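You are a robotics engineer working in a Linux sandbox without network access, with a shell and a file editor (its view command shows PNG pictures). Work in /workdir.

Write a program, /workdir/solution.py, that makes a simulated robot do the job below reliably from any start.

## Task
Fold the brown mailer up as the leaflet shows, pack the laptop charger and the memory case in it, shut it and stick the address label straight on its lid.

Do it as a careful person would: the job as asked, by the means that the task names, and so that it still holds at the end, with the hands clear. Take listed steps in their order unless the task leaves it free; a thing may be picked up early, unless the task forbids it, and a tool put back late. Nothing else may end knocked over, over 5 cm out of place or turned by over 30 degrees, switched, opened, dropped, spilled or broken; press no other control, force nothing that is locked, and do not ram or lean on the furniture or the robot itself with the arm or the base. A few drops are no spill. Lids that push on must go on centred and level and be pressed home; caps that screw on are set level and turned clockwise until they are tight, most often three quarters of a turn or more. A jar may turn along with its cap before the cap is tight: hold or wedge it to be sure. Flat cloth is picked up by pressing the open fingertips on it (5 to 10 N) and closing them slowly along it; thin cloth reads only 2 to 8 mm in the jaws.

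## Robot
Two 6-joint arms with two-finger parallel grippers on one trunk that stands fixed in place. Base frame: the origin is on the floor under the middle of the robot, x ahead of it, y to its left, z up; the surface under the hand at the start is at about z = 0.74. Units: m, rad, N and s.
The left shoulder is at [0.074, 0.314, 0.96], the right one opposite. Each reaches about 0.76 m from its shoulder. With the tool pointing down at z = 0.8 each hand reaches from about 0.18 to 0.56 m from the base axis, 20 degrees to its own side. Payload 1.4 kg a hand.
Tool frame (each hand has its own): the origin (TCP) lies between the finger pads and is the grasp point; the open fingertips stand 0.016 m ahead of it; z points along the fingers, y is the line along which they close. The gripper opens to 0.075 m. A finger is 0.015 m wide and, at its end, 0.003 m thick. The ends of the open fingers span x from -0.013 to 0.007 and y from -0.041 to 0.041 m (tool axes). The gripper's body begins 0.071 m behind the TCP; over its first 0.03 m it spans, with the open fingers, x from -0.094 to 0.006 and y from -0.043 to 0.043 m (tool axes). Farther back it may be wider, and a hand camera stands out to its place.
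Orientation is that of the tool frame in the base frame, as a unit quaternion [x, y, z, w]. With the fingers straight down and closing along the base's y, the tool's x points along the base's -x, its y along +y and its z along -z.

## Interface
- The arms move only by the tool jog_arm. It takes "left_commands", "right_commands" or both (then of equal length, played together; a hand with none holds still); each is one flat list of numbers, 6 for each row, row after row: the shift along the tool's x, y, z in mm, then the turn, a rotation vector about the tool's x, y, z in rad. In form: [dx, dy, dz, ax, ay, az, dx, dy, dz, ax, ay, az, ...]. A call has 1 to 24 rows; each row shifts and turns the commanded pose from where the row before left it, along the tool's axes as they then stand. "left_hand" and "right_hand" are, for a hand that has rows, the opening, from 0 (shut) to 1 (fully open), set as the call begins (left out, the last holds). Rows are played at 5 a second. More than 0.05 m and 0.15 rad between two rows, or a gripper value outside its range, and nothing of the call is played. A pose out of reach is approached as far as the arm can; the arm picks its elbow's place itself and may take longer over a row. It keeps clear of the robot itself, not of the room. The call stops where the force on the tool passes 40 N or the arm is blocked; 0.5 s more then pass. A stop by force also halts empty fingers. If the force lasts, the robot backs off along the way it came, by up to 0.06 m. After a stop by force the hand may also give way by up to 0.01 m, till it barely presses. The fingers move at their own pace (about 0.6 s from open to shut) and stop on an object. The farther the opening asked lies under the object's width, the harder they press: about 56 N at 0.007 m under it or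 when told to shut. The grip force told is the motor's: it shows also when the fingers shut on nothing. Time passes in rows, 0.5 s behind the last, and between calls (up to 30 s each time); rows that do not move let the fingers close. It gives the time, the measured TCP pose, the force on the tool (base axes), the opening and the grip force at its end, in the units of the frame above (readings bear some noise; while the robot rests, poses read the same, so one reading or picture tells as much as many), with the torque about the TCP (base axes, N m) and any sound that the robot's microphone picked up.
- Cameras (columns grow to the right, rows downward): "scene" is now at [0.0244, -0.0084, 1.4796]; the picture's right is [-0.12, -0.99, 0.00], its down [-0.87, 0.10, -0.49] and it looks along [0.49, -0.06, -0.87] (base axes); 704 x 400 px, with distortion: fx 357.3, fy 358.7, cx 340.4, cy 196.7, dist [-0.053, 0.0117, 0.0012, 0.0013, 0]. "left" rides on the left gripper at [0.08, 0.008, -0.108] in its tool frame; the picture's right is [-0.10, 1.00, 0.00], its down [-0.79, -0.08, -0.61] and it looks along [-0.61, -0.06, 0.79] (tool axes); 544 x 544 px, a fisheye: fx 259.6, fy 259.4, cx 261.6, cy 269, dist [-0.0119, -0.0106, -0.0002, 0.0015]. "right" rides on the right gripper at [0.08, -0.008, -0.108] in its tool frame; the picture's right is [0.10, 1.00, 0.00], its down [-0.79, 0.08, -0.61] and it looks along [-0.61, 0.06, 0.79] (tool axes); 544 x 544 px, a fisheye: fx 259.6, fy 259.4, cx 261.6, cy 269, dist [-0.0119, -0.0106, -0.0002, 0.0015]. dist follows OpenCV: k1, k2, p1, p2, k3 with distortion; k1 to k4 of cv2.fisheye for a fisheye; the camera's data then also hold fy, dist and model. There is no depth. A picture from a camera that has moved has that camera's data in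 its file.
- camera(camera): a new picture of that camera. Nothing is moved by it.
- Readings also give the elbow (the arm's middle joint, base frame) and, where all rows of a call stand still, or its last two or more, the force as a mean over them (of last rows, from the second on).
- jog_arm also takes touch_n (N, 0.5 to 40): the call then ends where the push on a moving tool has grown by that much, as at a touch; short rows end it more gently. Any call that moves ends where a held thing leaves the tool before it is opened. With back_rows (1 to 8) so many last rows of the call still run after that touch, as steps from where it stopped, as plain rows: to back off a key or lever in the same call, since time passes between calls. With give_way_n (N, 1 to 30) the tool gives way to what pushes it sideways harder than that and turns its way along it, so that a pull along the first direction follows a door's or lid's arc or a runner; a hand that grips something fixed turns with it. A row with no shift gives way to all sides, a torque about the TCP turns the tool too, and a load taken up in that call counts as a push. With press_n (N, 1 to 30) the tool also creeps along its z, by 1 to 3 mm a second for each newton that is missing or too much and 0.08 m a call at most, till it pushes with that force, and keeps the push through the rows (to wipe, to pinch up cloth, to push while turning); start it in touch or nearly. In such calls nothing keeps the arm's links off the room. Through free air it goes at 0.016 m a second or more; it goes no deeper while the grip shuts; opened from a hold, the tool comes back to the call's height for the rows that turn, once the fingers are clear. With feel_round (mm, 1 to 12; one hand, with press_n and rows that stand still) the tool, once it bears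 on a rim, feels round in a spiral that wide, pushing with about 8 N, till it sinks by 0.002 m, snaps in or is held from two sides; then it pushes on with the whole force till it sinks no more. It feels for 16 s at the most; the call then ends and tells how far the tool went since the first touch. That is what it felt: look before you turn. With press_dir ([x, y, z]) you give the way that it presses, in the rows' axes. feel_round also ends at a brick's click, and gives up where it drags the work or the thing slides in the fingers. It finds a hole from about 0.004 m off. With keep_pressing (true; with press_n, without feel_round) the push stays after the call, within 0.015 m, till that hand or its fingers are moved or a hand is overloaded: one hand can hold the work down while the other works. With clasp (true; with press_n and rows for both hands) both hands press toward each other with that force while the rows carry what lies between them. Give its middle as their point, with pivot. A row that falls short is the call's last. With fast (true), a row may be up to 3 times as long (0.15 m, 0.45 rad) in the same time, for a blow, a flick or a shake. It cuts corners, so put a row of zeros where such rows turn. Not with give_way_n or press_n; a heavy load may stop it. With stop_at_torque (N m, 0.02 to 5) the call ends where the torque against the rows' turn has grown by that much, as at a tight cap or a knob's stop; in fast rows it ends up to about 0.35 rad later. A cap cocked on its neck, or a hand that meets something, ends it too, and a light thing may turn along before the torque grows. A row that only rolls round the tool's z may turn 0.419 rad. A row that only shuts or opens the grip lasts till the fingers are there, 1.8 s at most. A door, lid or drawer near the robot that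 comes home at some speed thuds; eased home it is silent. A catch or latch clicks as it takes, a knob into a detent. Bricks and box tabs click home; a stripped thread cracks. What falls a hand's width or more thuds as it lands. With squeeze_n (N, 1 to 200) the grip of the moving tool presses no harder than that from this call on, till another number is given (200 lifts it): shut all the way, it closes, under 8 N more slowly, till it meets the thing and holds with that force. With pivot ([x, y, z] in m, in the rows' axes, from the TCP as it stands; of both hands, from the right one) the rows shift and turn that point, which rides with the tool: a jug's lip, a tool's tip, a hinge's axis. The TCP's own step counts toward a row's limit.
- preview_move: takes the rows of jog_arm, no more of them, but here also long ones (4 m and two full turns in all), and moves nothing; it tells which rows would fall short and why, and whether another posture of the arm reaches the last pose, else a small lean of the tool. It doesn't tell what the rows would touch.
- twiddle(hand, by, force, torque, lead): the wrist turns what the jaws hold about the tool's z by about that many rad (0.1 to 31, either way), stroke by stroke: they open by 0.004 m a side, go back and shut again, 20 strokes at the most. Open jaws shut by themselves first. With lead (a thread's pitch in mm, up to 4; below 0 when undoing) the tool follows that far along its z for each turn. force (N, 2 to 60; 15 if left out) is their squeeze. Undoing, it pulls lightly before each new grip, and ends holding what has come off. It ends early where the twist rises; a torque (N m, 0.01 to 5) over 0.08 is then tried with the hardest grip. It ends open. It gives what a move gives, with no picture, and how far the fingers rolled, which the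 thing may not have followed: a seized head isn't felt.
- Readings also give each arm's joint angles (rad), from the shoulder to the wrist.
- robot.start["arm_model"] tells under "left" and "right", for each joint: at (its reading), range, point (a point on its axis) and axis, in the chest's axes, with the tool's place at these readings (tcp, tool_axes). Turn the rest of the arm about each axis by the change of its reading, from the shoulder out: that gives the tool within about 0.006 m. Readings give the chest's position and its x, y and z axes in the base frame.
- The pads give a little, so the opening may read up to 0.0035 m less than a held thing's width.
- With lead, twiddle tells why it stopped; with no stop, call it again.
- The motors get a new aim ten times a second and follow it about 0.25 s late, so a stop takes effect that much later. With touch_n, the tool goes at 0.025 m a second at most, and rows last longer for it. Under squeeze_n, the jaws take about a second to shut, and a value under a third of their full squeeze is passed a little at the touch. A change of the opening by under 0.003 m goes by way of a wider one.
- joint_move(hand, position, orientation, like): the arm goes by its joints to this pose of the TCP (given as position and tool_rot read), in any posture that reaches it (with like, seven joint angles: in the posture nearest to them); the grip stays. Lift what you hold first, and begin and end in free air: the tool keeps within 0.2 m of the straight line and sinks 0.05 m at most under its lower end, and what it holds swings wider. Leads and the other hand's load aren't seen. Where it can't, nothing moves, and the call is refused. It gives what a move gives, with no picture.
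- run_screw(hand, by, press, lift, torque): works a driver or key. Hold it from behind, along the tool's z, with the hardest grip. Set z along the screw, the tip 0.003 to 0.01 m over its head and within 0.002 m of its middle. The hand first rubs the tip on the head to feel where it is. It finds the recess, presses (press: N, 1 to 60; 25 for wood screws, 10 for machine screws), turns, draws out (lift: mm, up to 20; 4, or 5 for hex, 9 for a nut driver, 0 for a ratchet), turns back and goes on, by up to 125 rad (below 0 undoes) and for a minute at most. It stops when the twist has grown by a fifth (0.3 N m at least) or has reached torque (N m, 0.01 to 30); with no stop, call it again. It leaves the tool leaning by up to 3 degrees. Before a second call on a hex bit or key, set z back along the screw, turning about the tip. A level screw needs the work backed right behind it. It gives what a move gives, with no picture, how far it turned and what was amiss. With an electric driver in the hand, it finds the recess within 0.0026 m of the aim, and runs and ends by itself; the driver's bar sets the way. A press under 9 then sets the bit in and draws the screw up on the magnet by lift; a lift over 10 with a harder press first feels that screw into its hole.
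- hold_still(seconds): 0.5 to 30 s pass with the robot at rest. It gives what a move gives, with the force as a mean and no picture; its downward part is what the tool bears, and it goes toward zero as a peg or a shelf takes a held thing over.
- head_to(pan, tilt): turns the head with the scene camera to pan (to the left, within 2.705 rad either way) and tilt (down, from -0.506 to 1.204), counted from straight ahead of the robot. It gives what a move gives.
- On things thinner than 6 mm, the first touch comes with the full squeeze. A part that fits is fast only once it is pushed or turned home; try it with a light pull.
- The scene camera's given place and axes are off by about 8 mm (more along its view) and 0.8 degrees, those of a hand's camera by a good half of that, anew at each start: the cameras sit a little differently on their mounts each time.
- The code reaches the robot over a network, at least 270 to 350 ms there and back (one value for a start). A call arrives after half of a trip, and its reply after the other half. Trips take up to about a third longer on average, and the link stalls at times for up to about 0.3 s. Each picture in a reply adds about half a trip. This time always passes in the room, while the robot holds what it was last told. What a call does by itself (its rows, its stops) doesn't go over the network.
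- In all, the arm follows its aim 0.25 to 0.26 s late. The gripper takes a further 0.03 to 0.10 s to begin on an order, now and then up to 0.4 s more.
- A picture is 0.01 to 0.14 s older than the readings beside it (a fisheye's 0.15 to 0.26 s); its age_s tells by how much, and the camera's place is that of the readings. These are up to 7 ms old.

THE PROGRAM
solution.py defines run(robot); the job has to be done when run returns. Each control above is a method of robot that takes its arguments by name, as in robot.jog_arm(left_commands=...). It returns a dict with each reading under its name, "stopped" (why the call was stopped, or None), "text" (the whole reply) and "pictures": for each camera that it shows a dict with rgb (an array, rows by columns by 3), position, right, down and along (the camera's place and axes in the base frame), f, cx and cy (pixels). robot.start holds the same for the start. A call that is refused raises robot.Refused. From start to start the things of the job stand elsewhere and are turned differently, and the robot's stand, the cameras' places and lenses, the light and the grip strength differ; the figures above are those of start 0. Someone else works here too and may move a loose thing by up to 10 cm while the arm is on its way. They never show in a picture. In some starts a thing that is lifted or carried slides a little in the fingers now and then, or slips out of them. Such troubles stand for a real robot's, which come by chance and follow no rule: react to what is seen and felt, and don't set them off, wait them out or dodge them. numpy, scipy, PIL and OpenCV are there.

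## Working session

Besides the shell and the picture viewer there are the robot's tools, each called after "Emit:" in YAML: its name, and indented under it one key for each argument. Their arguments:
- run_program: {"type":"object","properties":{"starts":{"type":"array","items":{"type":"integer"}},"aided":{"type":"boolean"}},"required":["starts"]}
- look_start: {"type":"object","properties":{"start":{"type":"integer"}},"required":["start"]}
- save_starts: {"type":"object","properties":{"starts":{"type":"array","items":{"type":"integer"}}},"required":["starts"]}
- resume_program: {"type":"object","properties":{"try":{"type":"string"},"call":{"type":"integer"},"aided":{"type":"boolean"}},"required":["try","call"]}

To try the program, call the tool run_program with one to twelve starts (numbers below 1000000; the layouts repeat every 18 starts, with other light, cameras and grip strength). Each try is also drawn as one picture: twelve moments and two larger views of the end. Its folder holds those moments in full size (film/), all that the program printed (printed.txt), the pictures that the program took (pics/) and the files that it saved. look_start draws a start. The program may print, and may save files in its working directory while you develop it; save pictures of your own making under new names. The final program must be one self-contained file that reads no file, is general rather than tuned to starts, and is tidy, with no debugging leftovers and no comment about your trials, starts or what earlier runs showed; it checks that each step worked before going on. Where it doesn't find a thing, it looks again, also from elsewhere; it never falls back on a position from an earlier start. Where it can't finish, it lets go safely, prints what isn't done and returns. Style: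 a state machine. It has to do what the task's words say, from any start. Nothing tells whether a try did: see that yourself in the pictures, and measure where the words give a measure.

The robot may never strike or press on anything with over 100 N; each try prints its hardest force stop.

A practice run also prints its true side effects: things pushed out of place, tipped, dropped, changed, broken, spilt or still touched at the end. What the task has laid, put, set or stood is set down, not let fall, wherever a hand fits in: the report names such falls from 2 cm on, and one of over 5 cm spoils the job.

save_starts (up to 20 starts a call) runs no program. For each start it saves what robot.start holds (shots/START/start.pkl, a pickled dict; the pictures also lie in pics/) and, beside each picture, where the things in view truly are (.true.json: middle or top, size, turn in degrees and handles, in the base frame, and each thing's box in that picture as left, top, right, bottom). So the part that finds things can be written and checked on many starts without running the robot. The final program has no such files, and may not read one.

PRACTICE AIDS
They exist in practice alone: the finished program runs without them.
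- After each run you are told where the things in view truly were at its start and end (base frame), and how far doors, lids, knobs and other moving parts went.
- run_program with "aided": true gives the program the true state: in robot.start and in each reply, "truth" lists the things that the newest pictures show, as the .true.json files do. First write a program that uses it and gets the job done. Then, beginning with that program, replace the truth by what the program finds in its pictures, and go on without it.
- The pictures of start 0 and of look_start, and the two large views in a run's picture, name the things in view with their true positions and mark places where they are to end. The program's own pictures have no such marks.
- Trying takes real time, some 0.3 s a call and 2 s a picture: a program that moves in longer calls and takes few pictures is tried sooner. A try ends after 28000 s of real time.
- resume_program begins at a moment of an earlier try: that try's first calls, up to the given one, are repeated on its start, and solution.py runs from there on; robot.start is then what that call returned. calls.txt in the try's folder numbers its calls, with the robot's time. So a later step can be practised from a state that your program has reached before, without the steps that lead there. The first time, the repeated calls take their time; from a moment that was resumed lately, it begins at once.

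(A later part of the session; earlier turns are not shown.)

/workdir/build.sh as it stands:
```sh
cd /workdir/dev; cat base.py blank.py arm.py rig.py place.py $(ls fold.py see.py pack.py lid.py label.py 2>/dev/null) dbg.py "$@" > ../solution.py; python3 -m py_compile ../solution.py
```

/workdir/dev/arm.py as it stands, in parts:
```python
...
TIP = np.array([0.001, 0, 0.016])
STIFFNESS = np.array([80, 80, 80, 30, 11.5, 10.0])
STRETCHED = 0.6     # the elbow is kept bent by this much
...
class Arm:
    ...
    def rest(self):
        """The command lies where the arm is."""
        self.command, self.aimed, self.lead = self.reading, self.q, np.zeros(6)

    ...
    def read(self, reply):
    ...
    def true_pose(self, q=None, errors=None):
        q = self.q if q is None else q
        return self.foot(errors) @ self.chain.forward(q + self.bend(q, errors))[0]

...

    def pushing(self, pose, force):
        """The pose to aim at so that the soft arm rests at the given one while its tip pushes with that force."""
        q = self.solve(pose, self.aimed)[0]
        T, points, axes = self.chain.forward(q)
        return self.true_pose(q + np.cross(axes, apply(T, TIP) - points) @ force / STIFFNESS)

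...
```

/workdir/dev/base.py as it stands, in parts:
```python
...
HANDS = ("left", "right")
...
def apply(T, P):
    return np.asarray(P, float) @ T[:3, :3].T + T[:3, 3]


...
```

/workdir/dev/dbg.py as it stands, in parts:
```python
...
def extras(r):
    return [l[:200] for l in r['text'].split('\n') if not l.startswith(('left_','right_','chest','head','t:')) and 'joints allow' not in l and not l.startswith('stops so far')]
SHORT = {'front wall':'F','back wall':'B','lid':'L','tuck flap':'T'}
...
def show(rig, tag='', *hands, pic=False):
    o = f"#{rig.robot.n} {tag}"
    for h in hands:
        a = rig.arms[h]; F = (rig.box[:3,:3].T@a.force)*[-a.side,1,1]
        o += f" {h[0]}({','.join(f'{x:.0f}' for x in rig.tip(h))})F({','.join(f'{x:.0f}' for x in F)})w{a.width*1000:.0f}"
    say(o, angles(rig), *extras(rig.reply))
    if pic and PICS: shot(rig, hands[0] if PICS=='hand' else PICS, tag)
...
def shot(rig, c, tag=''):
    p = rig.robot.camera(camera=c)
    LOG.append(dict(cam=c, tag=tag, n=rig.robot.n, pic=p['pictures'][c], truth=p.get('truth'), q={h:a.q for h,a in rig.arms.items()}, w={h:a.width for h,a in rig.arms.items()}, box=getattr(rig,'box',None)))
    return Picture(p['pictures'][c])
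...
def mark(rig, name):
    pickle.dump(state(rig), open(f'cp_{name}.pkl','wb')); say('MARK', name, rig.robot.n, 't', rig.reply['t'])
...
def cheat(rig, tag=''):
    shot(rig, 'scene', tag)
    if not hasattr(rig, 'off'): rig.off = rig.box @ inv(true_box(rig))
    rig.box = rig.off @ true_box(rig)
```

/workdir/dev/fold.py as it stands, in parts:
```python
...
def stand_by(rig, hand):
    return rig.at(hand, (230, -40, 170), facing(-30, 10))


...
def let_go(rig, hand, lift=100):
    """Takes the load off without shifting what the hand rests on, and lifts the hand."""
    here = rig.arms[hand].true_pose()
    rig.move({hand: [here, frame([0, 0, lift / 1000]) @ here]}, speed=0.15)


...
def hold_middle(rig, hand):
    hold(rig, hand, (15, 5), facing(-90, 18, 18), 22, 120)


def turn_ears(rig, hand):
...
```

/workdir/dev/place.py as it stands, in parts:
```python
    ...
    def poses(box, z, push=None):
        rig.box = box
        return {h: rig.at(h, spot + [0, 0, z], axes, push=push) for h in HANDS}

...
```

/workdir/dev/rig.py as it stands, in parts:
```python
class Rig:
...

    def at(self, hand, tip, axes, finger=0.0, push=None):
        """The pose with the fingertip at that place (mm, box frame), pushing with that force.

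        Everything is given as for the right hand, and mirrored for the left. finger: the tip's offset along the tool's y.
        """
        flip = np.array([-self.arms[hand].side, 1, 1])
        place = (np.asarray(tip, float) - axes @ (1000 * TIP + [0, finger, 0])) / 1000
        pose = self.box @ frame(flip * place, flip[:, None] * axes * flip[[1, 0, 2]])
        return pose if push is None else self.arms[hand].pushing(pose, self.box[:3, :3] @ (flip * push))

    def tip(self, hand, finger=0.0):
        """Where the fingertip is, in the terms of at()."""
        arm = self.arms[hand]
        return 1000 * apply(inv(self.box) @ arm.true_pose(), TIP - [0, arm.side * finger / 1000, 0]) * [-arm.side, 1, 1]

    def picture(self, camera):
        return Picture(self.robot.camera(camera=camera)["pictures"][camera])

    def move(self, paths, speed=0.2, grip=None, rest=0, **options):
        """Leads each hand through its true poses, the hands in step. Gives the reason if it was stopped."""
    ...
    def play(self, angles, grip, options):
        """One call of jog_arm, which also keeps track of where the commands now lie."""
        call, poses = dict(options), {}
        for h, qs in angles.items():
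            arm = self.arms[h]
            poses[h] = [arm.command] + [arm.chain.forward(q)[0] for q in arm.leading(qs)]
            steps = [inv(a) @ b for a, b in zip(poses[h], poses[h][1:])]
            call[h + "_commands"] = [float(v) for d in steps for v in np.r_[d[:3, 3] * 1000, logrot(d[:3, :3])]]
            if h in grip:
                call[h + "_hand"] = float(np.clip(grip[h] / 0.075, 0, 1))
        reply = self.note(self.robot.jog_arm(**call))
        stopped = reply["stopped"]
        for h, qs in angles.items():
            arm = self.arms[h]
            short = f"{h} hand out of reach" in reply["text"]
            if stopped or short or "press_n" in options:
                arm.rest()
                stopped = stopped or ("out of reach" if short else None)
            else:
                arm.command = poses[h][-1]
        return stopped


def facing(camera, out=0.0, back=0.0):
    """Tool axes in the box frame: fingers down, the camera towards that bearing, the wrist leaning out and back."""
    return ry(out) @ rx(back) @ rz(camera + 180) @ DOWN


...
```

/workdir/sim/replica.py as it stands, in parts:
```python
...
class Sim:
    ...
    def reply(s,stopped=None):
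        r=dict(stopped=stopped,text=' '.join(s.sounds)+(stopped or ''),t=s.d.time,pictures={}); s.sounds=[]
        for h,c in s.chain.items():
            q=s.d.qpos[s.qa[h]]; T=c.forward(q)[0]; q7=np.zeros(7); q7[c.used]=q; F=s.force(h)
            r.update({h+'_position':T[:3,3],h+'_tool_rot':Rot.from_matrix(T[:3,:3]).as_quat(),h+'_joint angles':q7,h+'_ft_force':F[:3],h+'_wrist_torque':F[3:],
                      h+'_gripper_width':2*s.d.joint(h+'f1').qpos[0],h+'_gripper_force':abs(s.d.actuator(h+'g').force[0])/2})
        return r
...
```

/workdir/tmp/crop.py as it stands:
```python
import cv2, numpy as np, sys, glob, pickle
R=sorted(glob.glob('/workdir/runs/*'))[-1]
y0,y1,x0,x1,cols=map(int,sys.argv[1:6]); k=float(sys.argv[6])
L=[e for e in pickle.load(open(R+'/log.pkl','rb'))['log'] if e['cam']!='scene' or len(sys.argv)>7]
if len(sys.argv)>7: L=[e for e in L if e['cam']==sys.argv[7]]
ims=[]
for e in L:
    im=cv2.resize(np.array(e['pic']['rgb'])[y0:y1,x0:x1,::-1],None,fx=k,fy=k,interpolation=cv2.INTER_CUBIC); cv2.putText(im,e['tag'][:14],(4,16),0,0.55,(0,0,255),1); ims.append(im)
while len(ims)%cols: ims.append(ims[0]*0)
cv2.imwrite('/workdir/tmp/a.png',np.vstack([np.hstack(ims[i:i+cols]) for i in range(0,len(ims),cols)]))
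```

Emit:
resume_program:
  try: "039_start16"
  call: 159
  aided: true

```text
start 16: the program ran to its end; ended at 374 s after 26 calls; force stops 0; side effects: return box is still touched; return box left side is still touched; return box left inner is still touched; return box left dust is still touched; picture: runs/040_start16/film.png
truly, at the start (base frame, m): brown mailer middle [0.334, -0.023, 0.741], turned -93.0 degrees; laptop charger middle [0.292, 0.352, 0.751], turned -82.0 degrees; brown mailer inside top [0.338, -0.023, 0.743], turned -93.0 degrees; memory case middle [0.493, 0.331, 0.748], turned -21.0 degrees; address label middle [0.476, -0.287, 0.815], turned -76.0 degrees; new keyboard middle [0.41, -0.565, 0.751], turned 0.0 degrees; retaining cap middle [0.431, -0.696, 0.767], turned -90.0 degrees; brown mailer left inner wall middle [0.345, 0.176, 0.741], turned to 0.0 degrees (shut 90.0, open 0.0); brown mailer left front ear middle [0.249, 0.104, 0.741], turned to -0.0 degrees (shut 90.0, open 0.0); brown mailer left wall top middle [0.343, 0.142, 0.741], turned to 0.0 degrees (shut 90.0, open 0.0); brown mailer left outer wall middle [0.341, 0.107, 0.741], turned to 0.0 degrees (shut 90.0, open 0.0); label feeder middle [0.501, -0.281, 0.777], turned -76.0 degrees; steel bracket middle [0.475, -0.707, 0.765], turned -90.0 degrees; retaining cap middle [0.519, -0.696, 0.767], turned -90.0 degrees; brown mailer right inner wall middle [0.323, -0.222, 0.741], turned to 0.0 degrees (shut 90.0, open 0.0); brown mailer left back ear middle [0.432, 0.094, 0.741], turned to 0.0 degrees (shut 90.0, open 0.0)
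truly, at the end (base frame, m): brown mailer middle [0.354, 0.01, 0.742], turned -97.0 degrees; laptop charger middle [0.292, 0.352, 0.751], turned -82.0 degrees; brown mailer inside top [0.358, 0.009, 0.743], turned -97.0 degrees; memory case middle [0.493, 0.331, 0.748], turned -21.0 degrees; address label middle [0.476, -0.287, 0.815], turned -76.0 degrees; brown mailer left outer wall middle [0.365, 0.107, 0.773], turned to 90.3 degrees (shut 90.0, open 0.0); brown mailer left inner wall middle [0.365, 0.101, 0.777], turned to 118.3 degrees (shut 90.0, open 0.0); brown mailer left front ear middle [0.327, 0.108, 0.775], turned to 89.9 degrees (shut 90.0, open 0.0); brown mailer left back ear middle [0.403, 0.1, 0.775], turned to 89.9 degrees (shut 90.0, open 0.0); brown mailer left wall top middle [0.365, 0.104, 0.806], turned to 61.3 degrees (shut 90.0, open 0.0); brown mailer back wall middle [0.419, 0.002, 0.773], turned to 82.5 degrees (shut 90.0, open 0.0); brown mailer front wall middle [0.289, 0.017, 0.773], turned to 82.5 degrees (shut 90.0, open 0.0); brown mailer lid middle [0.441, 0.0, 0.861], turned to -10.1 degrees (shut 90.0, open 0.0); brown mailer right back ear middle [0.405, -0.12, 0.772], turned to -0.5 degrees (shut 90.0, open 0.0); brown mailer right front ear middle [0.274, -0.104, 0.772], turned to -0.6 degrees (shut 90.0, open 0.0); brown mailer right lid wing middle [0.429, -0.11, 0.863], turned to 0.1 degrees (shut 90.0, open 0.0)
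truly, parts that move: brown mailer left inner wall turns from 90 (shut) to 0 (open) degrees: 0 at the start, 0 to 122.1 on the way, 118.3 at the end; brown mailer left front ear turns from 90 (shut) to 0 (open) degrees: -0 at the start, -0 to 106.7 on the way, 89.9 at the end; brown mailer left wall top turns from 90 (shut) to 0 (open) degrees: 0 at the start, -0.2 to 61.3 on the way, 61.3 at the end; brown mailer left outer wall turns from 90 (shut) to 0 (open) degrees: 0 at the start, 0 to 92.6 on the way, 90.3 at the end; brown mailer right inner wall turns from 90 (shut) to 0 (open) degrees: 0 at the start, 0 to 0 on the way, 0 at the end; brown mailer left back ear turns from 90 (shut) to 0 (open) degrees: 0 at the start, 0 to 102.3 on the way, 89.9 at the end; brown mailer front wall turns from 90 (shut) to 0 (open) degrees: 76.2 at the start, 76.2 to 92.2 on the way, 82.5 at the end; brown mailer back wall turns from 90 (shut) to 0 (open) degrees: 67 at the start, 67 to 87.3 on the way, 82.5 at the end
```

```bash
cd /workdir && tail -n +9 $(ls -d runs/* | tail -1)/out.txt
```

```text
#171 roll (55, 36) [55.8 34.5] l(79,1,29)F(3,-1,3)w46 B=78 F=81 lbe=95 lfe=96 li=83 lo=91 lt=51 lw=20 |361,12,-96
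#172 roll (63, 25) [64.8 21.4] l(84,1,18)F(4,-3,7)w37 B=79 F=81 lbe=90 lfe=90 li=104 lo=90 lt=46 lw=20 |361,12,-96
#173 roll (73, 24) [75.9 19.3] l(90,1,18)F(-2,3,-0)w22 B=79 F=81 lbe=90 lfe=90 li=117 lo=90 lt=46 lw=20 |361,12,-96
#174 roll (83, 24) [82.5 18.7] l(91,1,18)F(0,3,-4)w20 B=80 F=81 lbe=90 lfe=90 li=118 lo=90 lt=48 lw=20 |361,12,-96
#175 shut l(92,1,18)F(2,1,-4)w19 B=81 F=81 lbe=90 lfe=90 li=116 lo=90 lt=51 lw=20 |361,12,-96
MARK pinched 175 t 360.9
#177 sq8 6.1 l(92,-3,21)F(2,-0,0)w10 B=82 F=82 L=-10 lbe=90 lfe=90 li=121 lo=90 lt=56 lw=20 |354,8,-97
#178 f8 l(94,-3,14)F(-1,3,4)w10 B=82 F=82 L=-10 lbe=90 lfe=90 li=121 lo=90 lt=58 lw=20 |354,8,-97
#179 sq12 10.0 l(95,-3,14)F(-0,2,-2)w9 B=82 F=82 L=-10 lbe=90 lfe=90 li=120 lo=90 lt=59 lw=20 |354,9,-97
#180 f14 l(95,-4,7)F(-0,-1,12)w9 B=82 F=82 L=-10 lbe=90 lfe=90 li=120 lo=90 lt=60 lw=19 |354,10,-97
#181 sq18 15.4 l(94,-3,7)F(0,1,-0)w9 B=82 F=82 L=-10 lbe=90 lfe=90 li=120 lo=90 lt=60 lw=18 |354,10,-97
#182 f20 l(96,-4,5)F(1,-2,21)w9 B=82 F=82 L=-10 lbe=90 lfe=90 li=119 lo=90 lt=60 |354,10,-97
#183 f26 l(97,-6,0)F(2,-5,28)w9 B=82 F=82 L=-10 lbe=90 lfe=90 li=119 lo=90 lt=61 |354,10,-97
#184 f32 l(98,-10,-1)F(2,-5,35)w9 B=82 F=82 L=-10 lbe=90 lfe=90 li=118 lo=90 lt=61 |354,10,-97
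```

```bash
cd /workdir && head -n 9 $(ls -d runs/* | tail -1)/out.txt; python3 tmp/crop.py 0 544 0 544 1 1.3; ls runs/040_start16/film
```

```text
#161 under l(227,-1,4)F(5,-1,0)w0 B=80 F=82 L=-10 lbe=82 lfe=84 li=14 |361,12,-96
#164 up l(147,0,90)F(0,-2,-0)w60 B=80 F=82 lbe=83 lfe=84 li=29 lo=63 lt=9 lw=20 |361,12,-96
#165 roll (92, 110) [ 91.9 112.6] l(113,0,91)F(-0,1,-0)w60 B=79 F=81 lbe=87 lfe=88 li=28 lo=82 lt=8 lw=20 |361,12,-96
#166 roll (76, 104) [ 75.  108.9] l(95,0,86)F(1,-4,2)w60 B=79 F=81 lbe=90 lfe=90 li=28 lo=90 lt=8 lw=20 |361,12,-96
#167 roll (63, 94) [62.6 98.2] l(84,1,77)F(1,-3,4)w60 B=78 F=81 lbe=95 lfe=96 li=39 lo=91 lt=15 lw=20 |361,12,-96
#168 roll (53, 80) [52.4 83.5] l(77,1,66)F(2,-1,1)w60 B=78 F=81 lbe=100 lfe=103 li=48 lo=92 lt=26 lw=20 |361,12,-96
#169 roll (50, 66) [49.3 68.1] l(75,1,56)F(2,-2,3)w57 B=78 F=81 lbe=102 lfe=107 li=53 lo=93 lt=39 lw=20 |361,12,-96
#170 roll (51, 50) [52.  51.2] l(76,2,42)F(2,-1,4)w52 B=78 F=81 lbe=100 lfe=102 li=59 lo=92 lt=55 lw=20 |361,12,-96
#171 roll (55, 36) [55.8 34.5] l(79,1,29)F(3,-1,3)w46 B=78 F=81 lbe=95 lfe=96 li=83 lo=91 lt=51 lw=20 |361,12,-96
00_316s.png
01_316s.png
02_333s.png
03_333s.png
04_333s.png
05_351s.png
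06_351s.png
07_370s.png
08_370s.png
09_370s.png
10_374s.png
11_374s.png
```

View /workdir/tmp/a.png

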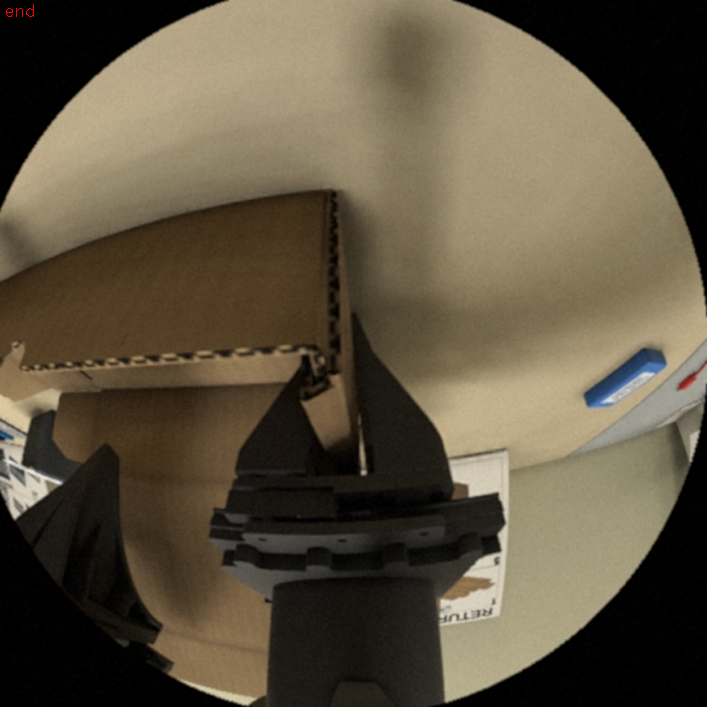

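```bash
cd /workdir && cat > dev/exp8.py <<'EOF'
RESUME = '/workdir/runs/040_start16/cp_pinched.pkl'; PICS=None
def go(rig):
    L, R = HANDS
    def P(z, b, f=0, x=95): return rig.at(L, (x, (b-20)*0.9, z), facing(-90, 0, b), push=(-1, 0, -f))
    rig.move({L: [P(16, 20, 0, 92)]}, grip={L: 0}, rest=6, squeeze_n=8); show(rig, 'sq', L)
    for b in (28, 34, 39, 44, 48):
        rig.move({L: [P(9, b, 4)]}, speed=0.05); show(rig, f'b{b}', L)
        rig.move({L: [P(9, b, 12)]}, speed=0.05); show(rig, f'b{b}', L)
        if 'lick' in rig.reply['text'] or rig.tip(L)[2] > 8: break
    shot(rig, L, 'end')
    for f in (18, 24, 30):
        rig.move({L: [P(7, b, f)]}, speed=0.05); show(rig, f'f{f}', L)
        if 'lick' in rig.reply['text']: break
    shot(rig, L, 'end')
EOF
./build.sh exp8.py
```

```text
(no output)
```

Emit:
resume_program:
  try: "040_start16"
  call: 175
  aided: true

```text
start 16: the program ran to its end; ended at 379 s after 12 calls; force stops 0; side effects: return box is still touched; return box left side is still touched; return box left inner is still touched; return box left roll is still touched; picture: runs/041_start16/film.png
truly, at the start (base frame, m): brown mailer middle [0.334, -0.023, 0.741], turned -93.0 degrees; laptop charger middle [0.292, 0.352, 0.751], turned -82.0 degrees; brown mailer inside top [0.338, -0.023, 0.743], turned -93.0 degrees; memory case middle [0.493, 0.331, 0.748], turned -21.0 degrees; address label middle [0.476, -0.287, 0.815], turned -76.0 degrees; new keyboard middle [0.41, -0.565, 0.751], turned 0.0 degrees; retaining cap middle [0.431, -0.696, 0.767], turned -90.0 degrees; brown mailer left inner wall middle [0.345, 0.176, 0.741], turned to 0.0 degrees (shut 90.0, open 0.0); brown mailer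 left front ear middle [0.249, 0.104, 0.741], turned to -0.0 degrees (shut 90.0, open 0.0); brown mailer left wall top middle [0.343, 0.142, 0.741], turned to 0.0 degrees (shut 90.0, open 0.0); brown mailer left outer wall middle [0.341, 0.107, 0.741], turned to 0.0 degrees (shut 90.0, open 0.0); label feeder middle [0.501, -0.281, 0.777], turned -76.0 degrees; steel bracket middle [0.475, -0.707, 0.765], turned -90.0 degrees; retaining cap middle [0.519, -0.696, 0.767], turned -90.0 degrees; brown mailer right inner wall middle [0.323, -0.222, 0.741], turned to 0.0 degrees (shut 90.0, open 0.0); brown mailer left back ear middle [0.432, 0.094, 0.741], turned to 0.0 degrees (shut 90.0, open 0.0)
truly, at the end (base frame, m): brown mailer middle [0.361, 0.012, 0.741], turned -96.0 degrees; laptop charger middle [0.292, 0.352, 0.751], turned -82.0 degrees; brown mailer inside top [0.365, 0.012, 0.743], turned -96.0 degrees; memory case middle [0.493, 0.331, 0.748], turned -21.0 degrees; address label middle [0.476, -0.287, 0.815], turned -76.0 degrees; brown mailer left outer wall middle [0.371, 0.11, 0.773], turned to 90.1 degrees (shut 90.0, open 0.0); brown mailer left inner wall middle [0.37, 0.103, 0.774], turned to 97.2 degrees (shut 90.0, open 0.0); brown mailer left back ear middle [0.408, 0.103, 0.774], turned to 89.7 degrees (shut 90.0, open 0.0); brown mailer left wall top middle [0.371, 0.106, 0.805], turned to 83.2 degrees (shut 90.0, open 0.0); brown mailer left front ear middle [0.334, 0.11, 0.774], turned to 89.7 degrees (shut 90.0, open 0.0); brown mailer front wall middle [0.297, 0.019, 0.773], turned to 84.0 degrees (shut 90.0, open 0.0); brown mailer back wall middle [0.426, 0.005, 0.773], turned to 84.0 degrees (shut 90.0, open 0.0); brown mailer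 right outer wall middle [0.348, -0.117, 0.742], turned to 0.0 degrees (shut 90.0, open 0.0); brown mailer right front ear middle [0.284, -0.103, 0.771], turned to -0.6 degrees (shut 90.0, open 0.0); brown mailer right back ear middle [0.413, -0.116, 0.772], turned to -0.5 degrees (shut 90.0, open 0.0); brown mailer left lid wing middle [0.449, 0.113, 0.865], turned to 19.8 degrees (shut 90.0, open 0.0)
truly, parts that move: brown mailer left inner wall turns from 90 (shut) to 0 (open) degrees: 0 at the start, 0 to 121.2 on the way, 97.2 at the end; brown mailer left front ear turns from 90 (shut) to 0 (open) degrees: -0 at the start, -0 to 106.7 on the way, 89.7 at the end; brown mailer left wall top turns from 90 (shut) to 0 (open) degrees: 0 at the start, -0.2 to 83.2 on the way, 83.2 at the end; brown mailer left outer wall turns from 90 (shut) to 0 (open) degrees: 0 at the start, 0 to 92.6 on the way, 90.1 at the end; brown mailer right inner wall turns from 90 (shut) to 0 (open) degrees: 0 at the start, 0 to 0 on the way, 0 at the end; brown mailer left back ear turns from 90 (shut) to 0 (open) degrees: 0 at the start, 0 to 102.3 on the way, 89.7 at the end; brown mailer front wall turns from 90 (shut) to 0 (open) degrees: 81.8 at the start, 80.7 to 84 on the way, 84 at the end; brown mailer back wall turns from 90 (shut) to 0 (open) degrees: 79.9 at the start, 78.4 to 84 on the way, 84 at the end
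```

```bash
cd /workdir && cat $(ls -d runs/* | tail -1)/out.txt; python3 tmp/crop.py 0 544 0 544 2 1
```

```text
#176 sq l(93,1,18)F(3,0,1)w16 B=82 F=82 lbe=90 lfe=90 li=121 lo=90 lt=51 lw=20 |361,12,-96
#177 b28 l(95,4,9)F(3,-3,2)w14 B=82 F=82 lbe=90 lfe=90 li=121 lo=90 lt=53 lw=20 |361,12,-96
#178 b28 l(96,3,4)F(2,-2,13)w13 B=82 F=82 lbe=90 lfe=90 li=121 lo=90 lt=55 lw=20 |361,12,-96
#179 b34 l(96,4,5)F(0,-1,5)w13 B=82 F=82 lbe=90 lfe=90 li=120 lo=90 lt=56 lw=20 |361,12,-96
#180 b34 l(96,2,4)F(5,-6,16)w12 B=82 F=82 lbe=90 lfe=90 li=120 lo=90 lt=56 lw=20 |361,12,-96
#181 b39 l(97,8,8)F(2,-2,7)w10 B=82 F=82 lbe=90 lfe=90 li=119 lo=90 lt=59 lw=20 |361,12,-96
#182 b39 l(97,7,7)F(5,-5,22)w10 B=83 F=83 lbe=90 lfe=90 li=117 lo=90 lt=63 lw=20 |361,12,-96
#183 b44 l(97,13,12)F(4,-6,15)w10 B=83 F=83 lbe=90 lfe=90 li=113 lo=90 lt=67 lw=20 |361,12,-96
#184 b44 l(97,13,11)F(7,-10,28)w9 B=83 F=83 lbe=90 lfe=90 li=108 lo=90 lt=72 lw=20 |361,12,-96
#186 f18 l(99,11,7)F(3,-9,34)w9 B=84 F=84 lbe=90 lfe=90 li=99 lo=90 lt=82 lw=20 |361,12,-96 heard: click, click
```

```bash
cd /workdir && python3 - <<'EOF'
s=open('dev/arm.py').read()
s=s.replace('''    def pushing(self, pose, force):
        """The pose to aim at so that the soft arm rests at the given one while its tip pushes with that force."""''','''    def pushing(self, pose, force, point=TIP):
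        """The pose to aim at so that the soft arm rests at the given one while that point pushes with that force."""''')
s=s.replace("apply(T, TIP) - points) @ force","apply(T, point) - points) @ force")
s=s.replace("STIFFNESS = ","PALM = np.array([0.006, 0, -0.071])     # the front edge of the gripper's body\nSTIFFNESS = ",1)
open('dev/arm.py','w').write(s)
s=open('dev/rig.py').read()
s=s.replace("def at(self, hand, tip, axes, finger=0.0, push=None):","def at(self, hand, tip, axes, finger=0.0, push=None, point=TIP):")
s=s.replace("axes @ (1000 * TIP + [0, finger, 0])","axes @ (1000 * point + [0, finger, 0])")
s=s.replace("(flip * push))","(flip * push), point)")
s=s.replace('''    def tip(self, hand, finger=0.0):''','''    def tip(self, hand, finger=0.0, point=TIP):''').replace("arm.true_pose(), TIP - [0","arm.true_pose(), point - [0")
s=s.replace('''    def picture(self''','''    def heard(self, sound):
        return any(line.startswith("heard") and sound in line for line in self.reply["text"].split("\\n"))

    def picture(self''')
open('dev/rig.py','w').write(s)
s=open('dev/fold.py').read()
i=s.index('ROLL = ')
s=s[:i]+'''# The inner fingertip's place, the opening, the hand's lean outward and backward, and its push.
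ROLL = [((92, 0, 110), 60, 45, 20, (-1, 0, 0)), ((76, 0, 104), 60, 48, 20, (-0.7, 0, -0.5)),
        ((63, 0, 94), 60, 45, 20, (-0.7, 0, -1)), ((53, 0, 80), 60, 36, 20, (-1, 0, -1.5)),
        ((50, 0, 66), 57, 26, 20, (-1, 0, -2)), ((51, 3, 50), 52, 20, 22, (-1, 0, -3)),
        ((55, 10, 36), 47, 14, 27, (-1, 0, -4)), ((63, 18, 26), 38, 8, 33, (-1, 0, -5)),
        ((73, 25, 21), 28, 4, 40, (-1, 0, -4)), ((82, 29, 18), 19, 0, 46, (-1, 0, -3))]


def roll_side(rig, hand):
    def inner(tip, lean, width=0, push=None, back=20):
        return rig.at(hand, tip, facing(-90, lean, back), width / 2, push)

    def palm(force, z=67):
        return rig.at(hand, (95, -36, z), facing(-90, 0, 46), push=(-1, 0, -force), point=PALM)

    rig.move({hand: [inner((225, 0, 100), 15), inner((245, 0, 35), 30), inner((240, 0, 5), 35)]}, grip={hand: 0})
    rig.move({hand: [inner((222, 0, 5), 35, push=(-1, 0, 0))]}, speed=0.08)
    arc = [((98 + r * c, 0, r * s), (-s, 0, c)) for (c, s), r in zip(map(cs, (15, 30, 45, 60, 75)), (119, 116, 114, 113, 112))]
    rig.move({hand: [inner(tip, 35, push=push) for tip, push in arc[:3]]}, speed=0.1)
    for (tip, push), width, lean in zip(arc[3:], (30, 60), (38, 42)):
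        rig.move({hand: [inner(tip, lean, width, push)]}, grip={hand: width / 1000})
    for tip, width, lean, back, push in ROLL:
        rig.move({hand: [inner(tip, lean, width, push, back)]}, grip={hand: width / 1000}, speed=0.1)
        show(rig, f'roll {rig.tip(hand, width / 2)}', hand)
    rig.move({hand: [palm(8, 69)]}, grip={hand: 0}, speed=0.05, rest=4, squeeze_n=8)
    show(rig, f'shut {rig.tip(hand, 0, PALM)}', hand)
    for force in (18, 22, 25, 28, 31, 34):
        stopped = rig.move({hand: [palm(force)]}, speed=0.04, rest=8)
        show(rig, f'press {force} {rig.tip(hand, 0, PALM)}', hand)
        if rig.heard("click"):
            break
    rig.move({hand: [rig.arms[hand].true_pose()]})
    rig.move({hand: [palm(0, 74)]}, grip={hand: 0.034}, rest=1, squeeze_n=200)
    rig.move({hand: [inner((95, 0, 85), 0, back=25), inner((110, -10, 120), 10, back=15)]})
    show(rig, 'side done', hand)
'''
open('dev/fold.py','w').write(s)
EOF
cat > dev/exp8.py <<'EOF'
RESUME = '/workdir/runs/039_start16/cp_straight.pkl'; PICS=None
def go(rig):
    L, R = HANDS
    roll_side(rig, L); mark(rig, 'lside')
    let_go(rig, R, 130); rig.move({h: [stand_by(rig, h)] for h in HANDS}); cheat(rig, 'lside'); show(rig)
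    hold_middle(rig, L); turn_ears(rig, R); mark(rig, 'rears')
    roll_side(rig, R)
    let_go(rig, L, 130); rig.move({h: [stand_by(rig, h)] for h in HANDS}); cheat(rig, 'tray'); show(rig); mark(rig, 'tray')
EOF
./build.sh exp8.py; grep -n "heard" runs/041_start16/calls.txt | head -3
```

```text
(no output)
```

Emit:
resume_program:
  try: "039_start16"
  call: 159
  aided: true

```text
start 16: the program ran to its end; ended at 462 s after 62 calls; force stops 2, the hardest at 43 N; side effects: none; picture: runs/042_start16/film.png
truly, at the start (base frame, m): brown mailer middle [0.334, -0.023, 0.741], turned -93.0 degrees; laptop charger middle [0.292, 0.352, 0.751], turned -82.0 degrees; brown mailer inside top [0.338, -0.023, 0.743], turned -93.0 degrees; memory case middle [0.493, 0.331, 0.748], turned -21.0 degrees; address label middle [0.476, -0.287, 0.815], turned -76.0 degrees; new keyboard middle [0.41, -0.565, 0.751], turned 0.0 degrees; retaining cap middle [0.431, -0.696, 0.767], turned -90.0 degrees; brown mailer left inner wall middle [0.345, 0.176, 0.741], turned to 0.0 degrees (shut 90.0, open 0.0); brown mailer left front ear middle [0.249, 0.104, 0.741], turned to -0.0 degrees (shut 90.0, open 0.0); brown mailer left wall top middle [0.343, 0.142, 0.741], turned to 0.0 degrees (shut 90.0, open 0.0); brown mailer left outer wall middle [0.341, 0.107, 0.741], turned to 0.0 degrees (shut 90.0, open 0.0); label feeder middle [0.501, -0.281, 0.777], turned -76.0 degrees; steel bracket middle [0.475, -0.707, 0.765], turned -90.0 degrees; retaining cap middle [0.519, -0.696, 0.767], turned -90.0 degrees; brown mailer right inner wall middle [0.323, -0.222, 0.741], turned to 0.0 degrees (shut 90.0, open 0.0); brown mailer left back ear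 middle [0.432, 0.094, 0.741], turned to 0.0 degrees (shut 90.0, open 0.0)
truly, at the end (base frame, m): brown mailer middle [0.385, 0.007, 0.741], turned -91.0 degrees; laptop charger middle [0.292, 0.352, 0.751], turned -82.0 degrees; brown mailer inside top [0.389, 0.007, 0.743], turned -91.0 degrees; memory case middle [0.493, 0.331, 0.748], turned -21.0 degrees; address label middle [0.476, -0.287, 0.815], turned -76.0 degrees; brown mailer left lid wing middle [0.465, 0.115, 0.865], turned to 19.6 degrees (shut 90.0, open 0.0); brown mailer left wall top middle [0.386, 0.102, 0.805], turned to 80.8 degrees (shut 90.0, open 0.0); brown mailer right front ear middle [0.323, -0.115, 0.772], turned to 1.1 degrees (shut 90.0, open 0.0); brown mailer left outer wall middle [0.386, 0.105, 0.773], turned to 89.6 degrees (shut 90.0, open 0.0); brown mailer right lid wing middle [0.452, -0.096, 0.868], turned to 49.9 degrees (shut 90.0, open 0.0); brown mailer left front ear middle [0.353, 0.102, 0.771], turned to 89.6 degrees (shut 90.0, open 0.0); brown mailer left inner wall middle [0.386, 0.098, 0.775], turned to 98.5 degrees (shut 90.0, open 0.0); brown mailer right inner wall middle [0.382, -0.191, 0.75], turned to 14.7 degrees (shut 90.0, open 0.0); brown mailer left back ear middle [0.424, 0.101, 0.775], turned to 89.9 degrees (shut 90.0, open 0.0); brown mailer right wall top middle [0.383, -0.158, 0.742], turned to 0.5 degrees (shut 90.0, open 0.0); brown mailer right outer wall middle [0.383, -0.123, 0.742], turned to 0.0 degrees (shut 90.0, open 0.0)
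truly, parts that move: brown mailer left inner wall turns from 90 (shut) to 0 (open) degrees: 0 at the start, 0 to 114.4 on the way, 98.5 at the end; brown mailer left front ear turns from 90 (shut) to 0 (open) degrees: -0 at the start, -0 to 105 on the way, 89.6 at the end; brown mailer left wall top turns from 90 (shut) to 0 (open) degrees: 0 at the start, -0.2 to 83 on the way, 80.8 at the end; brown mailer left outer wall turns from 90 (shut) to 0 (open) degrees: 0 at the start, 0 to 92.4 on the way, 89.6 at the end; brown mailer right inner wall turns from 90 (shut) to 0 (open) degrees: 0 at the start, 0 to 14.7 on the way, 14.7 at the end; brown mailer left back ear turns from 90 (shut) to 0 (open) degrees: 0 at the start, 0 to 101.4 on the way, 89.9 at the end; brown mailer front wall turns from 90 (shut) to 0 (open) degrees: 81.8 at the start, 80.7 to 91.2 on the way, 90.9 at the end; brown mailer back wall turns from 90 (shut) to 0 (open) degrees: 79.9 at the start, 78.3 to 84.1 on the way, 83.6 at the end
```

```bash
cd /workdir && cat $(ls -d runs/* | tail -1)/out.txt | cut -c1-190; python3 tmp/crop.py 0 400 0 704 2 1 scene
```

```text
#165 roll [ 92.   -0.3 111.5] l(113,-0,90)F(0,-1,-0)w60 B=78 F=81 lbe=88 lfe=88 li=26 lo=83 lt=8 lw=20 |361,12,-96
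#166 roll [ 76.1  -0.2 107.5] l(96,-0,85)F(-0,0,2)w60 B=78 F=81 lbe=90 lfe=90 li=28 lo=90 lt=8 lw=20 |361,12,-96
#167 roll [63.4 -0.  97.1] l(85,-0,76)F(2,0,3)w60 B=78 F=81 lbe=95 lfe=96 li=39 lo=91 lt=15 lw=20 |361,12,-96
#168 roll [53.4 -0.  82. ] l(78,0,64)F(2,-2,2)w60 B=78 F=81 lbe=97 lfe=99 li=46 lo=92 lt=30 lw=20 |361,12,-96
#169 roll [49.6  0.2 66.9] l(75,0,54)F(3,-4,3)w57 B=78 F=81 lbe=101 lfe=105 li=49 lo=92 lt=45 lw=20 |361,12,-96
#170 roll [51.8  2.8 50.1] l(76,3,41)F(4,-2,4)w52 B=78 F=81 lbe=100 lfe=103 li=62 lo=92 lt=54 lw=20 |361,12,-96
#171 roll [56.1  5.3 32.5] l(79,5,27)F(3,-1,4)w46 B=78 F=81 lbe=95 lfe=96 li=86 lo=91 lt=50 lw=20 |361,12,-96
#172 roll [64.5  8.5 19. ] l(83,9,16)F(1,0,4)w38 B=79 F=81 lbe=89 lfe=89 li=105 lo=89 lt=45 lw=20 |361,12,-96
#173 roll [73.8  9.2 14.5] l(88,9,14)F(2,-5,8)w30 B=79 F=81 lbe=89 lfe=89 li=112 lo=89 lt=46 lw=20 |361,12,-96
#174 roll [81.   9.8 12.7] l(90,10,13)F(3,-1,18)w23 B=80 F=81 lbe=90 lfe=89 li=114 lo=90 lt=50 lw=20 |361,12,-96
#175 shut [ 95.4 -50.1  73.6] l(95,13,13)F(3,-13,27)w21 B=82 F=82 lbe=90 lfe=90 li=110 lo=90 lt=58 lw=20 |361,12,-96
#176 press 18 [ 94.6 -49.4  73.5] l(95,15,15)F(3,-3,4)w19 B=82 F=82 lbe=90 lfe=90 li=106 lo=89 lt=65 lw=20 |362,12,-96 stopped in row 6 (left hand): the force on the tool passed its limit at
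#177 press 22 [ 92.3 -40.   73. ] l(90,27,17)F(-0,0,2)w9 B=83 F=83 lbe=90 lfe=90 li=112 lo=90 lt=68 lw=20 |367,3,-98 stopped in row 11 (left hand): the force on the tool passed its limit at 
#178 press 25 [ 94.2 -41.3  66.7] l(92,25,10)F(3,-11,34)w9 B=84 F=84 lbe=90 lfe=90 li=99 lo=90 lt=82 lw=20 |367,2,-99 heard: click, click
#181 side done l(110,-12,113)F(-1,1,-1)w34 B=84 F=84 lbe=90 lfe=90 li=97 lo=90 lt=82 lw=20 |367,4,-100
MARK lside 181 t 376.5
#184  lfe=90 li=97 lo=90 lt=82 lw=20 ri=15 |367,4,-100
#187 hold l(17,1,2)F(4,-4,27)w0 B=84 F=84 L=-10 lbe=90 lfe=90 li=97 lo=90 lt=82 lw=20 |369,1,-100
#188 behind r(94,120,83)F(7,-2,5)w0 B=84 F=84 L=-11 lbe=90 lfe=90 li=97 lo=90 lt=82 rw=-2 |369,1,-100
#189 back ear r(68,106,87)F(13,3,0)w0 B=84 F=84 L=-12 lbe=90 lfe=90 li=98 lo=90 lt=81 rw=94 |382,8,-92
#191 ahead r(83,-55,55)F(0,0,3)w0 B=84 F=84 L=-11 lbe=90 lfe=90 li=98 lo=90 lt=81 |381,9,-92
#192 front ear r(91,-46,56)F(16,-0,3)w0 B=84 F=91 L=-11 lbe=90 lfe=90 li=98 lo=90 lt=81 rfe=8 |382,8,-92
#193 ears done r(120,-0,140)F(-1,4,0)w0 B=84 F=91 L=-11 lbe=90 lfe=90 li=98 lo=90 lt=81 rw=50 |384,8,-91
MARK rears 193 t 410.4
#199 roll [ 62.8  15.4 169.6] r(78,19,144)F(2,-1,1)w60 B=84 F=91 L=-11 lbe=90 lfe=90 li=98 lo=90 lt=81 rw=50 |384,7,-91
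#200 roll [ 46.7  13.7 165.6] r(60,17,139)F(1,-0,2)w60 B=84 F=91 L=-11 lbe=90 lfe=90 li=98 lo=90 lt=81 rw=50 |384,7,-91
#201 roll [ 31.5  16.7 157.4] r(47,20,132)F(-0,-0,-2)w60 B=84 F=91 L=-11 lbe=90 lfe=90 li=98 lo=90 lt=81 rw=50 |384,7,-91
#202 roll [ 19.5  17.8 143. ] r(39,21,120)F(0,-1,2)w60 B=84 F=91 L=-11 lbe=90 lfe=90 li=98 lo=90 lt=81 rw=50 |384,7,-91
#203 roll [ 13.7  18.8 128.3] r(35,21,110)F(1,-1,-3)w57 B=84 F=91 L=-11 lbe=90 lfe=90 li=98 lo=90 lt=81 rw=50 |384,7,-91
#204 roll [ 10.7  23.  113.5] r(32,24,99)F(2,-1,0)w52 B=84 F=91 L=-11 lbe=90 lfe=90 li=98 lo=90 lt=81 rw=50 |384,7,-91
#205 roll [10.4 33.  98.4] r(31,34,87)F(2,-2,1)w47 B=84 F=91 L=-11 lbe=90 lfe=90 li=98 lo=90 lt=81 rw=50 |384,7,-91
#206 roll [15.4 39.8 84.2] r(33,40,77)F(1,-0,-2)w38 B=84 F=91 L=-11 lbe=90 lfe=90 li=98 lo=90 lt=81 rw=50 |384,7,-91
#207 roll [23.8 47.8 78.5] r(37,48,74)F(-1,0,1)w28 B=84 F=91 L=-11 lbe=90 lfe=90 li=98 lo=90 lt=81 rw=50 |384,7,-91
#208 roll [29.4 52.4 77.8] r(39,53,75)F(4,-0,1)w19 B=84 F=91 L=-11 lbe=90 lfe=90 li=98 lo=90 lt=81 rw=50 |384,7,-91
#209 shut [ 60.8 -17.8 106.5] r(49,54,58)F(-0,-1,1)w0 B=84 F=91 lbe=90 lfe=90 li=98 lo=90 lt=81 rw=50 |384,7,-91
#210 press 18 [ 71.5 -28.8  81.5] r(61,39,28)F(-1,-0,1)w0 B=84 F=91 lbe=90 lfe=90 li=98 lo=90 lt=81 |385,7,-91
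#211 press 22 [ 75.4 -32.3  74. ] r(66,34,18)F(-0,0,0)w0 B=84 F=91 lbe=90 lfe=90 li=98 lo=90 lt=81 |385,7,-91
#212 press 25 [ 75.3 -32.9  73. ] r(66,34,17)F(0,0,2)w0 B=84 F=91 lbe=90 lfe=90 li=98 lo=90 lt=81 |385,7,-91
#213 press 28 [ 74.8 -32.5  72.2] r(65,34,17)F(0,-1,4)w0 B=84 F=91 lbe=90 lfe=90 li=98 lo=90 lt=81 |385,7,-91
#214 press 31 [ 74.2 -32.1  71.2] r(65,35,16)F(1,1,6)w0 B=84 F=91 lbe=90 lfe=90 li=98 lo=90 lt=81 |385,7,-91
#215 press 34 [ 74.  -30.6  69.4] r(64,36,14)F(1,1,6)w0 B=84 F=91 lbe=90 lfe=90 li=98 lo=90 lt=81 |385,7,-91
#218 side done r(86,7,173)F(-0,-1,1)w34 B=84 F=91 L=-11 lbe=90 lfe=90 li=98 lo=90 lt=81 rw=50 |385,7,-91
#221  lbe=90 lfe=90 li=98 lo=90 lt=81 lw=20 ri=15 rw=50 |385,7,-91
MARK tray 221 t 461.6
```

```bash
cd /workdir && python3 - <<'EOF'
s=open('dev/rig.py').read()
old=s[s.index('        stopped = reply["stopped"]'):s.index('def facing')]
new='''        short = [h for h in angles if f"{h} hand out of reach" in reply["text"]]
        for h, arm in self.arms.items():
            if reply["stopped"] or h in short:
                arm.rest()
            elif h in angles:
                arm.command = poses[h][-1]
        return reply["stopped"] or ("out of reach" if short else None)


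'''
s=s.replace(old,new)
open('dev/rig.py','w').write(s)
s=open('dev/fold.py').read()
i=s.index('# The inner fingertip')
s=s[:i]+'''# The inner fingertip's x and z, the opening, the hand's lean outward and backward, and its push.
ROLL = [(92, 110, 60, 45, 24, (-1, 0)), (76, 104, 60, 48, 24, (-0.7, -0.5)), (63, 94, 60, 45, 24, (-0.7, -1)),
        (53, 80, 60, 36, 25, (-1, -1.5)), (50, 66, 57, 26, 27, (-1, -2)), (51, 50, 52, 20, 30, (-1, -3)),
        (55, 37, 47, 14, 34, (-1, -3)), (63, 28, 38, 8, 38, (-1, -3)), (73, 24, 28, 4, 41, (-1, -2)),
        (82, 23, 19, 0, 44, (-1, -1))]


def roll_side(rig, hand):
    def inner(x, z, lean, width=0, push=(0, 0), back=22):
        return rig.at(hand, (x, 24, z), facing(-90, lean, back), width / 2, (push[0], 0, push[1]))

    rig.move({hand: [inner(225, 100, 15), inner(245, 35, 30), inner(240, 5, 35)]}, grip={hand: 0})
    rig.move({hand: [inner(222, 5, 35, push=(-1, 0))]}, speed=0.08)
    arc = [(98 + r * c, r * s, (-s, c)) for (c, s), r in zip(map(cs, (15, 30, 45, 60, 75)), (119, 116, 114, 113, 112))]
    rig.move({hand: [inner(x, z, 35, push=push) for x, z, push in arc[:3]]}, speed=0.1)
    for (x, z, push), width, lean in zip(arc[3:], (30, 60), (38, 42)):
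        rig.move({hand: [inner(x, z, lean, width, push)]}, grip={hand: width / 1000})
    for x, z, width, lean, back, push in ROLL:
        rig.move({hand: [inner(x, z, lean, width, push, back)]}, grip={hand: width / 1000}, speed=0.1)
        if z < 70: show(rig, f'roll {rig.tip(hand, width / 2)}', hand)
    rig.move({hand: [inner(90, 22, 0, 10, back=46)]}, grip={hand: 0}, speed=0.06, rest=4, squeeze_n=25)
    show(rig, f'shut {rig.tip(hand, 0, PALM)}', hand)
    press_home(rig, hand)
    rig.move({hand: [rig.arms[hand].true_pose()]})
    rig.move({hand: [inner(95, 22, 0, back=46)]}, grip={hand: 0.034}, rest=1, squeeze_n=200)
    rig.move({hand: [inner(95, 85, 0, back=28), rig.at(hand, (110, -10, 120), facing(-90, 10, 15))]})
    show(rig, 'side done', hand)


def press_home(rig, hand):
    """With the rolled wall lightly pinched, the edge of the palm pushes its top down until the tabs click."""
    arm, force = rig.arms[hand], 10
    for _ in range(12):
        x, y, z = rig.tip(hand, point=PALM)
        pose = rig.at(hand, (x, y, min(z, 72)), facing(-90, 0, 46), push=(0, 0, -force), point=PALM)
        stopped = rig.move({hand: [pose]}, grip={hand: 0}, speed=0.05, rest=6, squeeze_n=6)
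        show(rig, f'press {force:.0f} {rig.tip(hand, 0, PALM)}', hand)
        if rig.heard("click"):
            return True
        force += -2 if stopped else np.clip(0.6 * (37 - np.linalg.norm(arm.force)), 1, 8)
    return False
'''
open('dev/fold.py','w').write(s)
EOF
sed -i 's/l\[:200\] for/l[:60] for/' dev/dbg.py; ./build.sh exp8.py
```

```text
(no output)
```

Emit:
resume_program:
  try: "039_start16"
  call: 159
  aided: true

```text
start 16: the program ran to its end; ended at 481 s after 72 calls; force stops 6, the hardest at 46 N; side effects: none; picture: runs/043_start16/film.png
truly, at the start (base frame, m): brown mailer middle [0.334, -0.023, 0.741], turned -93.0 degrees; laptop charger middle [0.292, 0.352, 0.751], turned -82.0 degrees; brown mailer inside top [0.338, -0.023, 0.743], turned -93.0 degrees; memory case middle [0.493, 0.331, 0.748], turned -21.0 degrees; address label middle [0.476, -0.287, 0.815], turned -76.0 degrees; new keyboard middle [0.41, -0.565, 0.751], turned 0.0 degrees; retaining cap middle [0.431, -0.696, 0.767], turned -90.0 degrees; brown mailer left inner wall middle [0.345, 0.176, 0.741], turned to 0.0 degrees (shut 90.0, open 0.0); brown mailer left front ear middle [0.249, 0.104, 0.741], turned to -0.0 degrees (shut 90.0, open 0.0); brown mailer left wall top middle [0.343, 0.142, 0.741], turned to 0.0 degrees (shut 90.0, open 0.0); brown mailer left outer wall middle [0.341, 0.107, 0.741], turned to 0.0 degrees (shut 90.0, open 0.0); label feeder middle [0.501, -0.281, 0.777], turned -76.0 degrees; steel bracket middle [0.475, -0.707, 0.765], turned -90.0 degrees; retaining cap middle [0.519, -0.696, 0.767], turned -90.0 degrees; brown mailer right inner wall middle [0.323, -0.222, 0.741], turned to 0.0 degrees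 (shut 90.0, open 0.0); brown mailer left back ear middle [0.432, 0.094, 0.741], turned to 0.0 degrees (shut 90.0, open 0.0)
truly, at the end (base frame, m): brown mailer middle [0.358, 0.004, 0.741], turned -94.0 degrees; laptop charger middle [0.292, 0.352, 0.751], turned -82.0 degrees; brown mailer inside top [0.362, 0.004, 0.743], turned -94.0 degrees; address label middle [0.476, -0.287, 0.815], turned -76.0 degrees; brown mailer left wall top middle [0.367, 0.142, 0.794], turned to 37.0 degrees (shut 90.0, open 0.0); brown mailer right wall top middle [0.352, -0.091, 0.805], turned to 79.7 degrees (shut 90.0, open 0.0); brown mailer right lid wing middle [0.434, -0.111, 0.863], turned to 0.1 degrees (shut 90.0, open 0.0); brown mailer left inner wall middle [0.365, 0.113, 0.809], turned to 70.4 degrees (shut 90.0, open 0.0); brown mailer left lid wing middle [0.441, 0.108, 0.865], turned to 19.6 degrees (shut 90.0, open 0.0); brown mailer right front ear middle [0.315, -0.088, 0.774], turned to 89.5 degrees (shut 90.0, open 0.0); brown mailer right outer wall middle [0.352, -0.094, 0.773], turned to 89.6 degrees (shut 90.0, open 0.0); brown mailer right inner wall middle [0.352, -0.087, 0.775], turned to 99.5 degrees (shut 90.0, open 0.0); brown mailer left outer wall middle [0.366, 0.122, 0.766], turned to 51.3 degrees (shut 90.0, open 0.0); brown mailer left front ear middle [0.328, 0.104, 0.774], turned to 84.0 degrees (shut 90.0, open 0.0); brown mailer right back ear middle [0.389, -0.093, 0.774], turned to 89.5 degrees (shut 90.0, open 0.0); brown mailer left back ear middle [0.402, 0.1, 0.774], turned to 82.6 degrees (shut 90.0, open 0.0)
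truly, parts that move: brown mailer left inner wall turns from 90 (shut) to 0 (open) degrees: 0 at the start, 0 to 120.8 on the way, 70.4 at the end; brown mailer left front ear turns from 90 (shut) to 0 (open) degrees: -0 at the start, -0 to 105.1 on the way, 84 at the end; brown mailer left wall top turns from 90 (shut) to 0 (open) degrees: 0 at the start, -0.4 to 64.7 on the way, 37 at the end; brown mailer left outer wall turns from 90 (shut) to 0 (open) degrees: 0 at the start, 0 to 92.4 on the way, 51.3 at the end; brown mailer right inner wall turns from 90 (shut) to 0 (open) degrees: 0 at the start, 0 to 110.6 on the way, 99.5 at the end; brown mailer left back ear turns from 90 (shut) to 0 (open) degrees: 0 at the start, 0 to 101.5 on the way, 82.6 at the end; brown mailer front wall turns from 90 (shut) to 0 (open) degrees: 81.8 at the start, 80.7 to 84.8 on the way, 84.8 at the end; brown mailer back wall turns from 90 (shut) to 0 (open) degrees: 79.9 at the start, 78.3 to 84.4 on the way, 84.4 at the end
```

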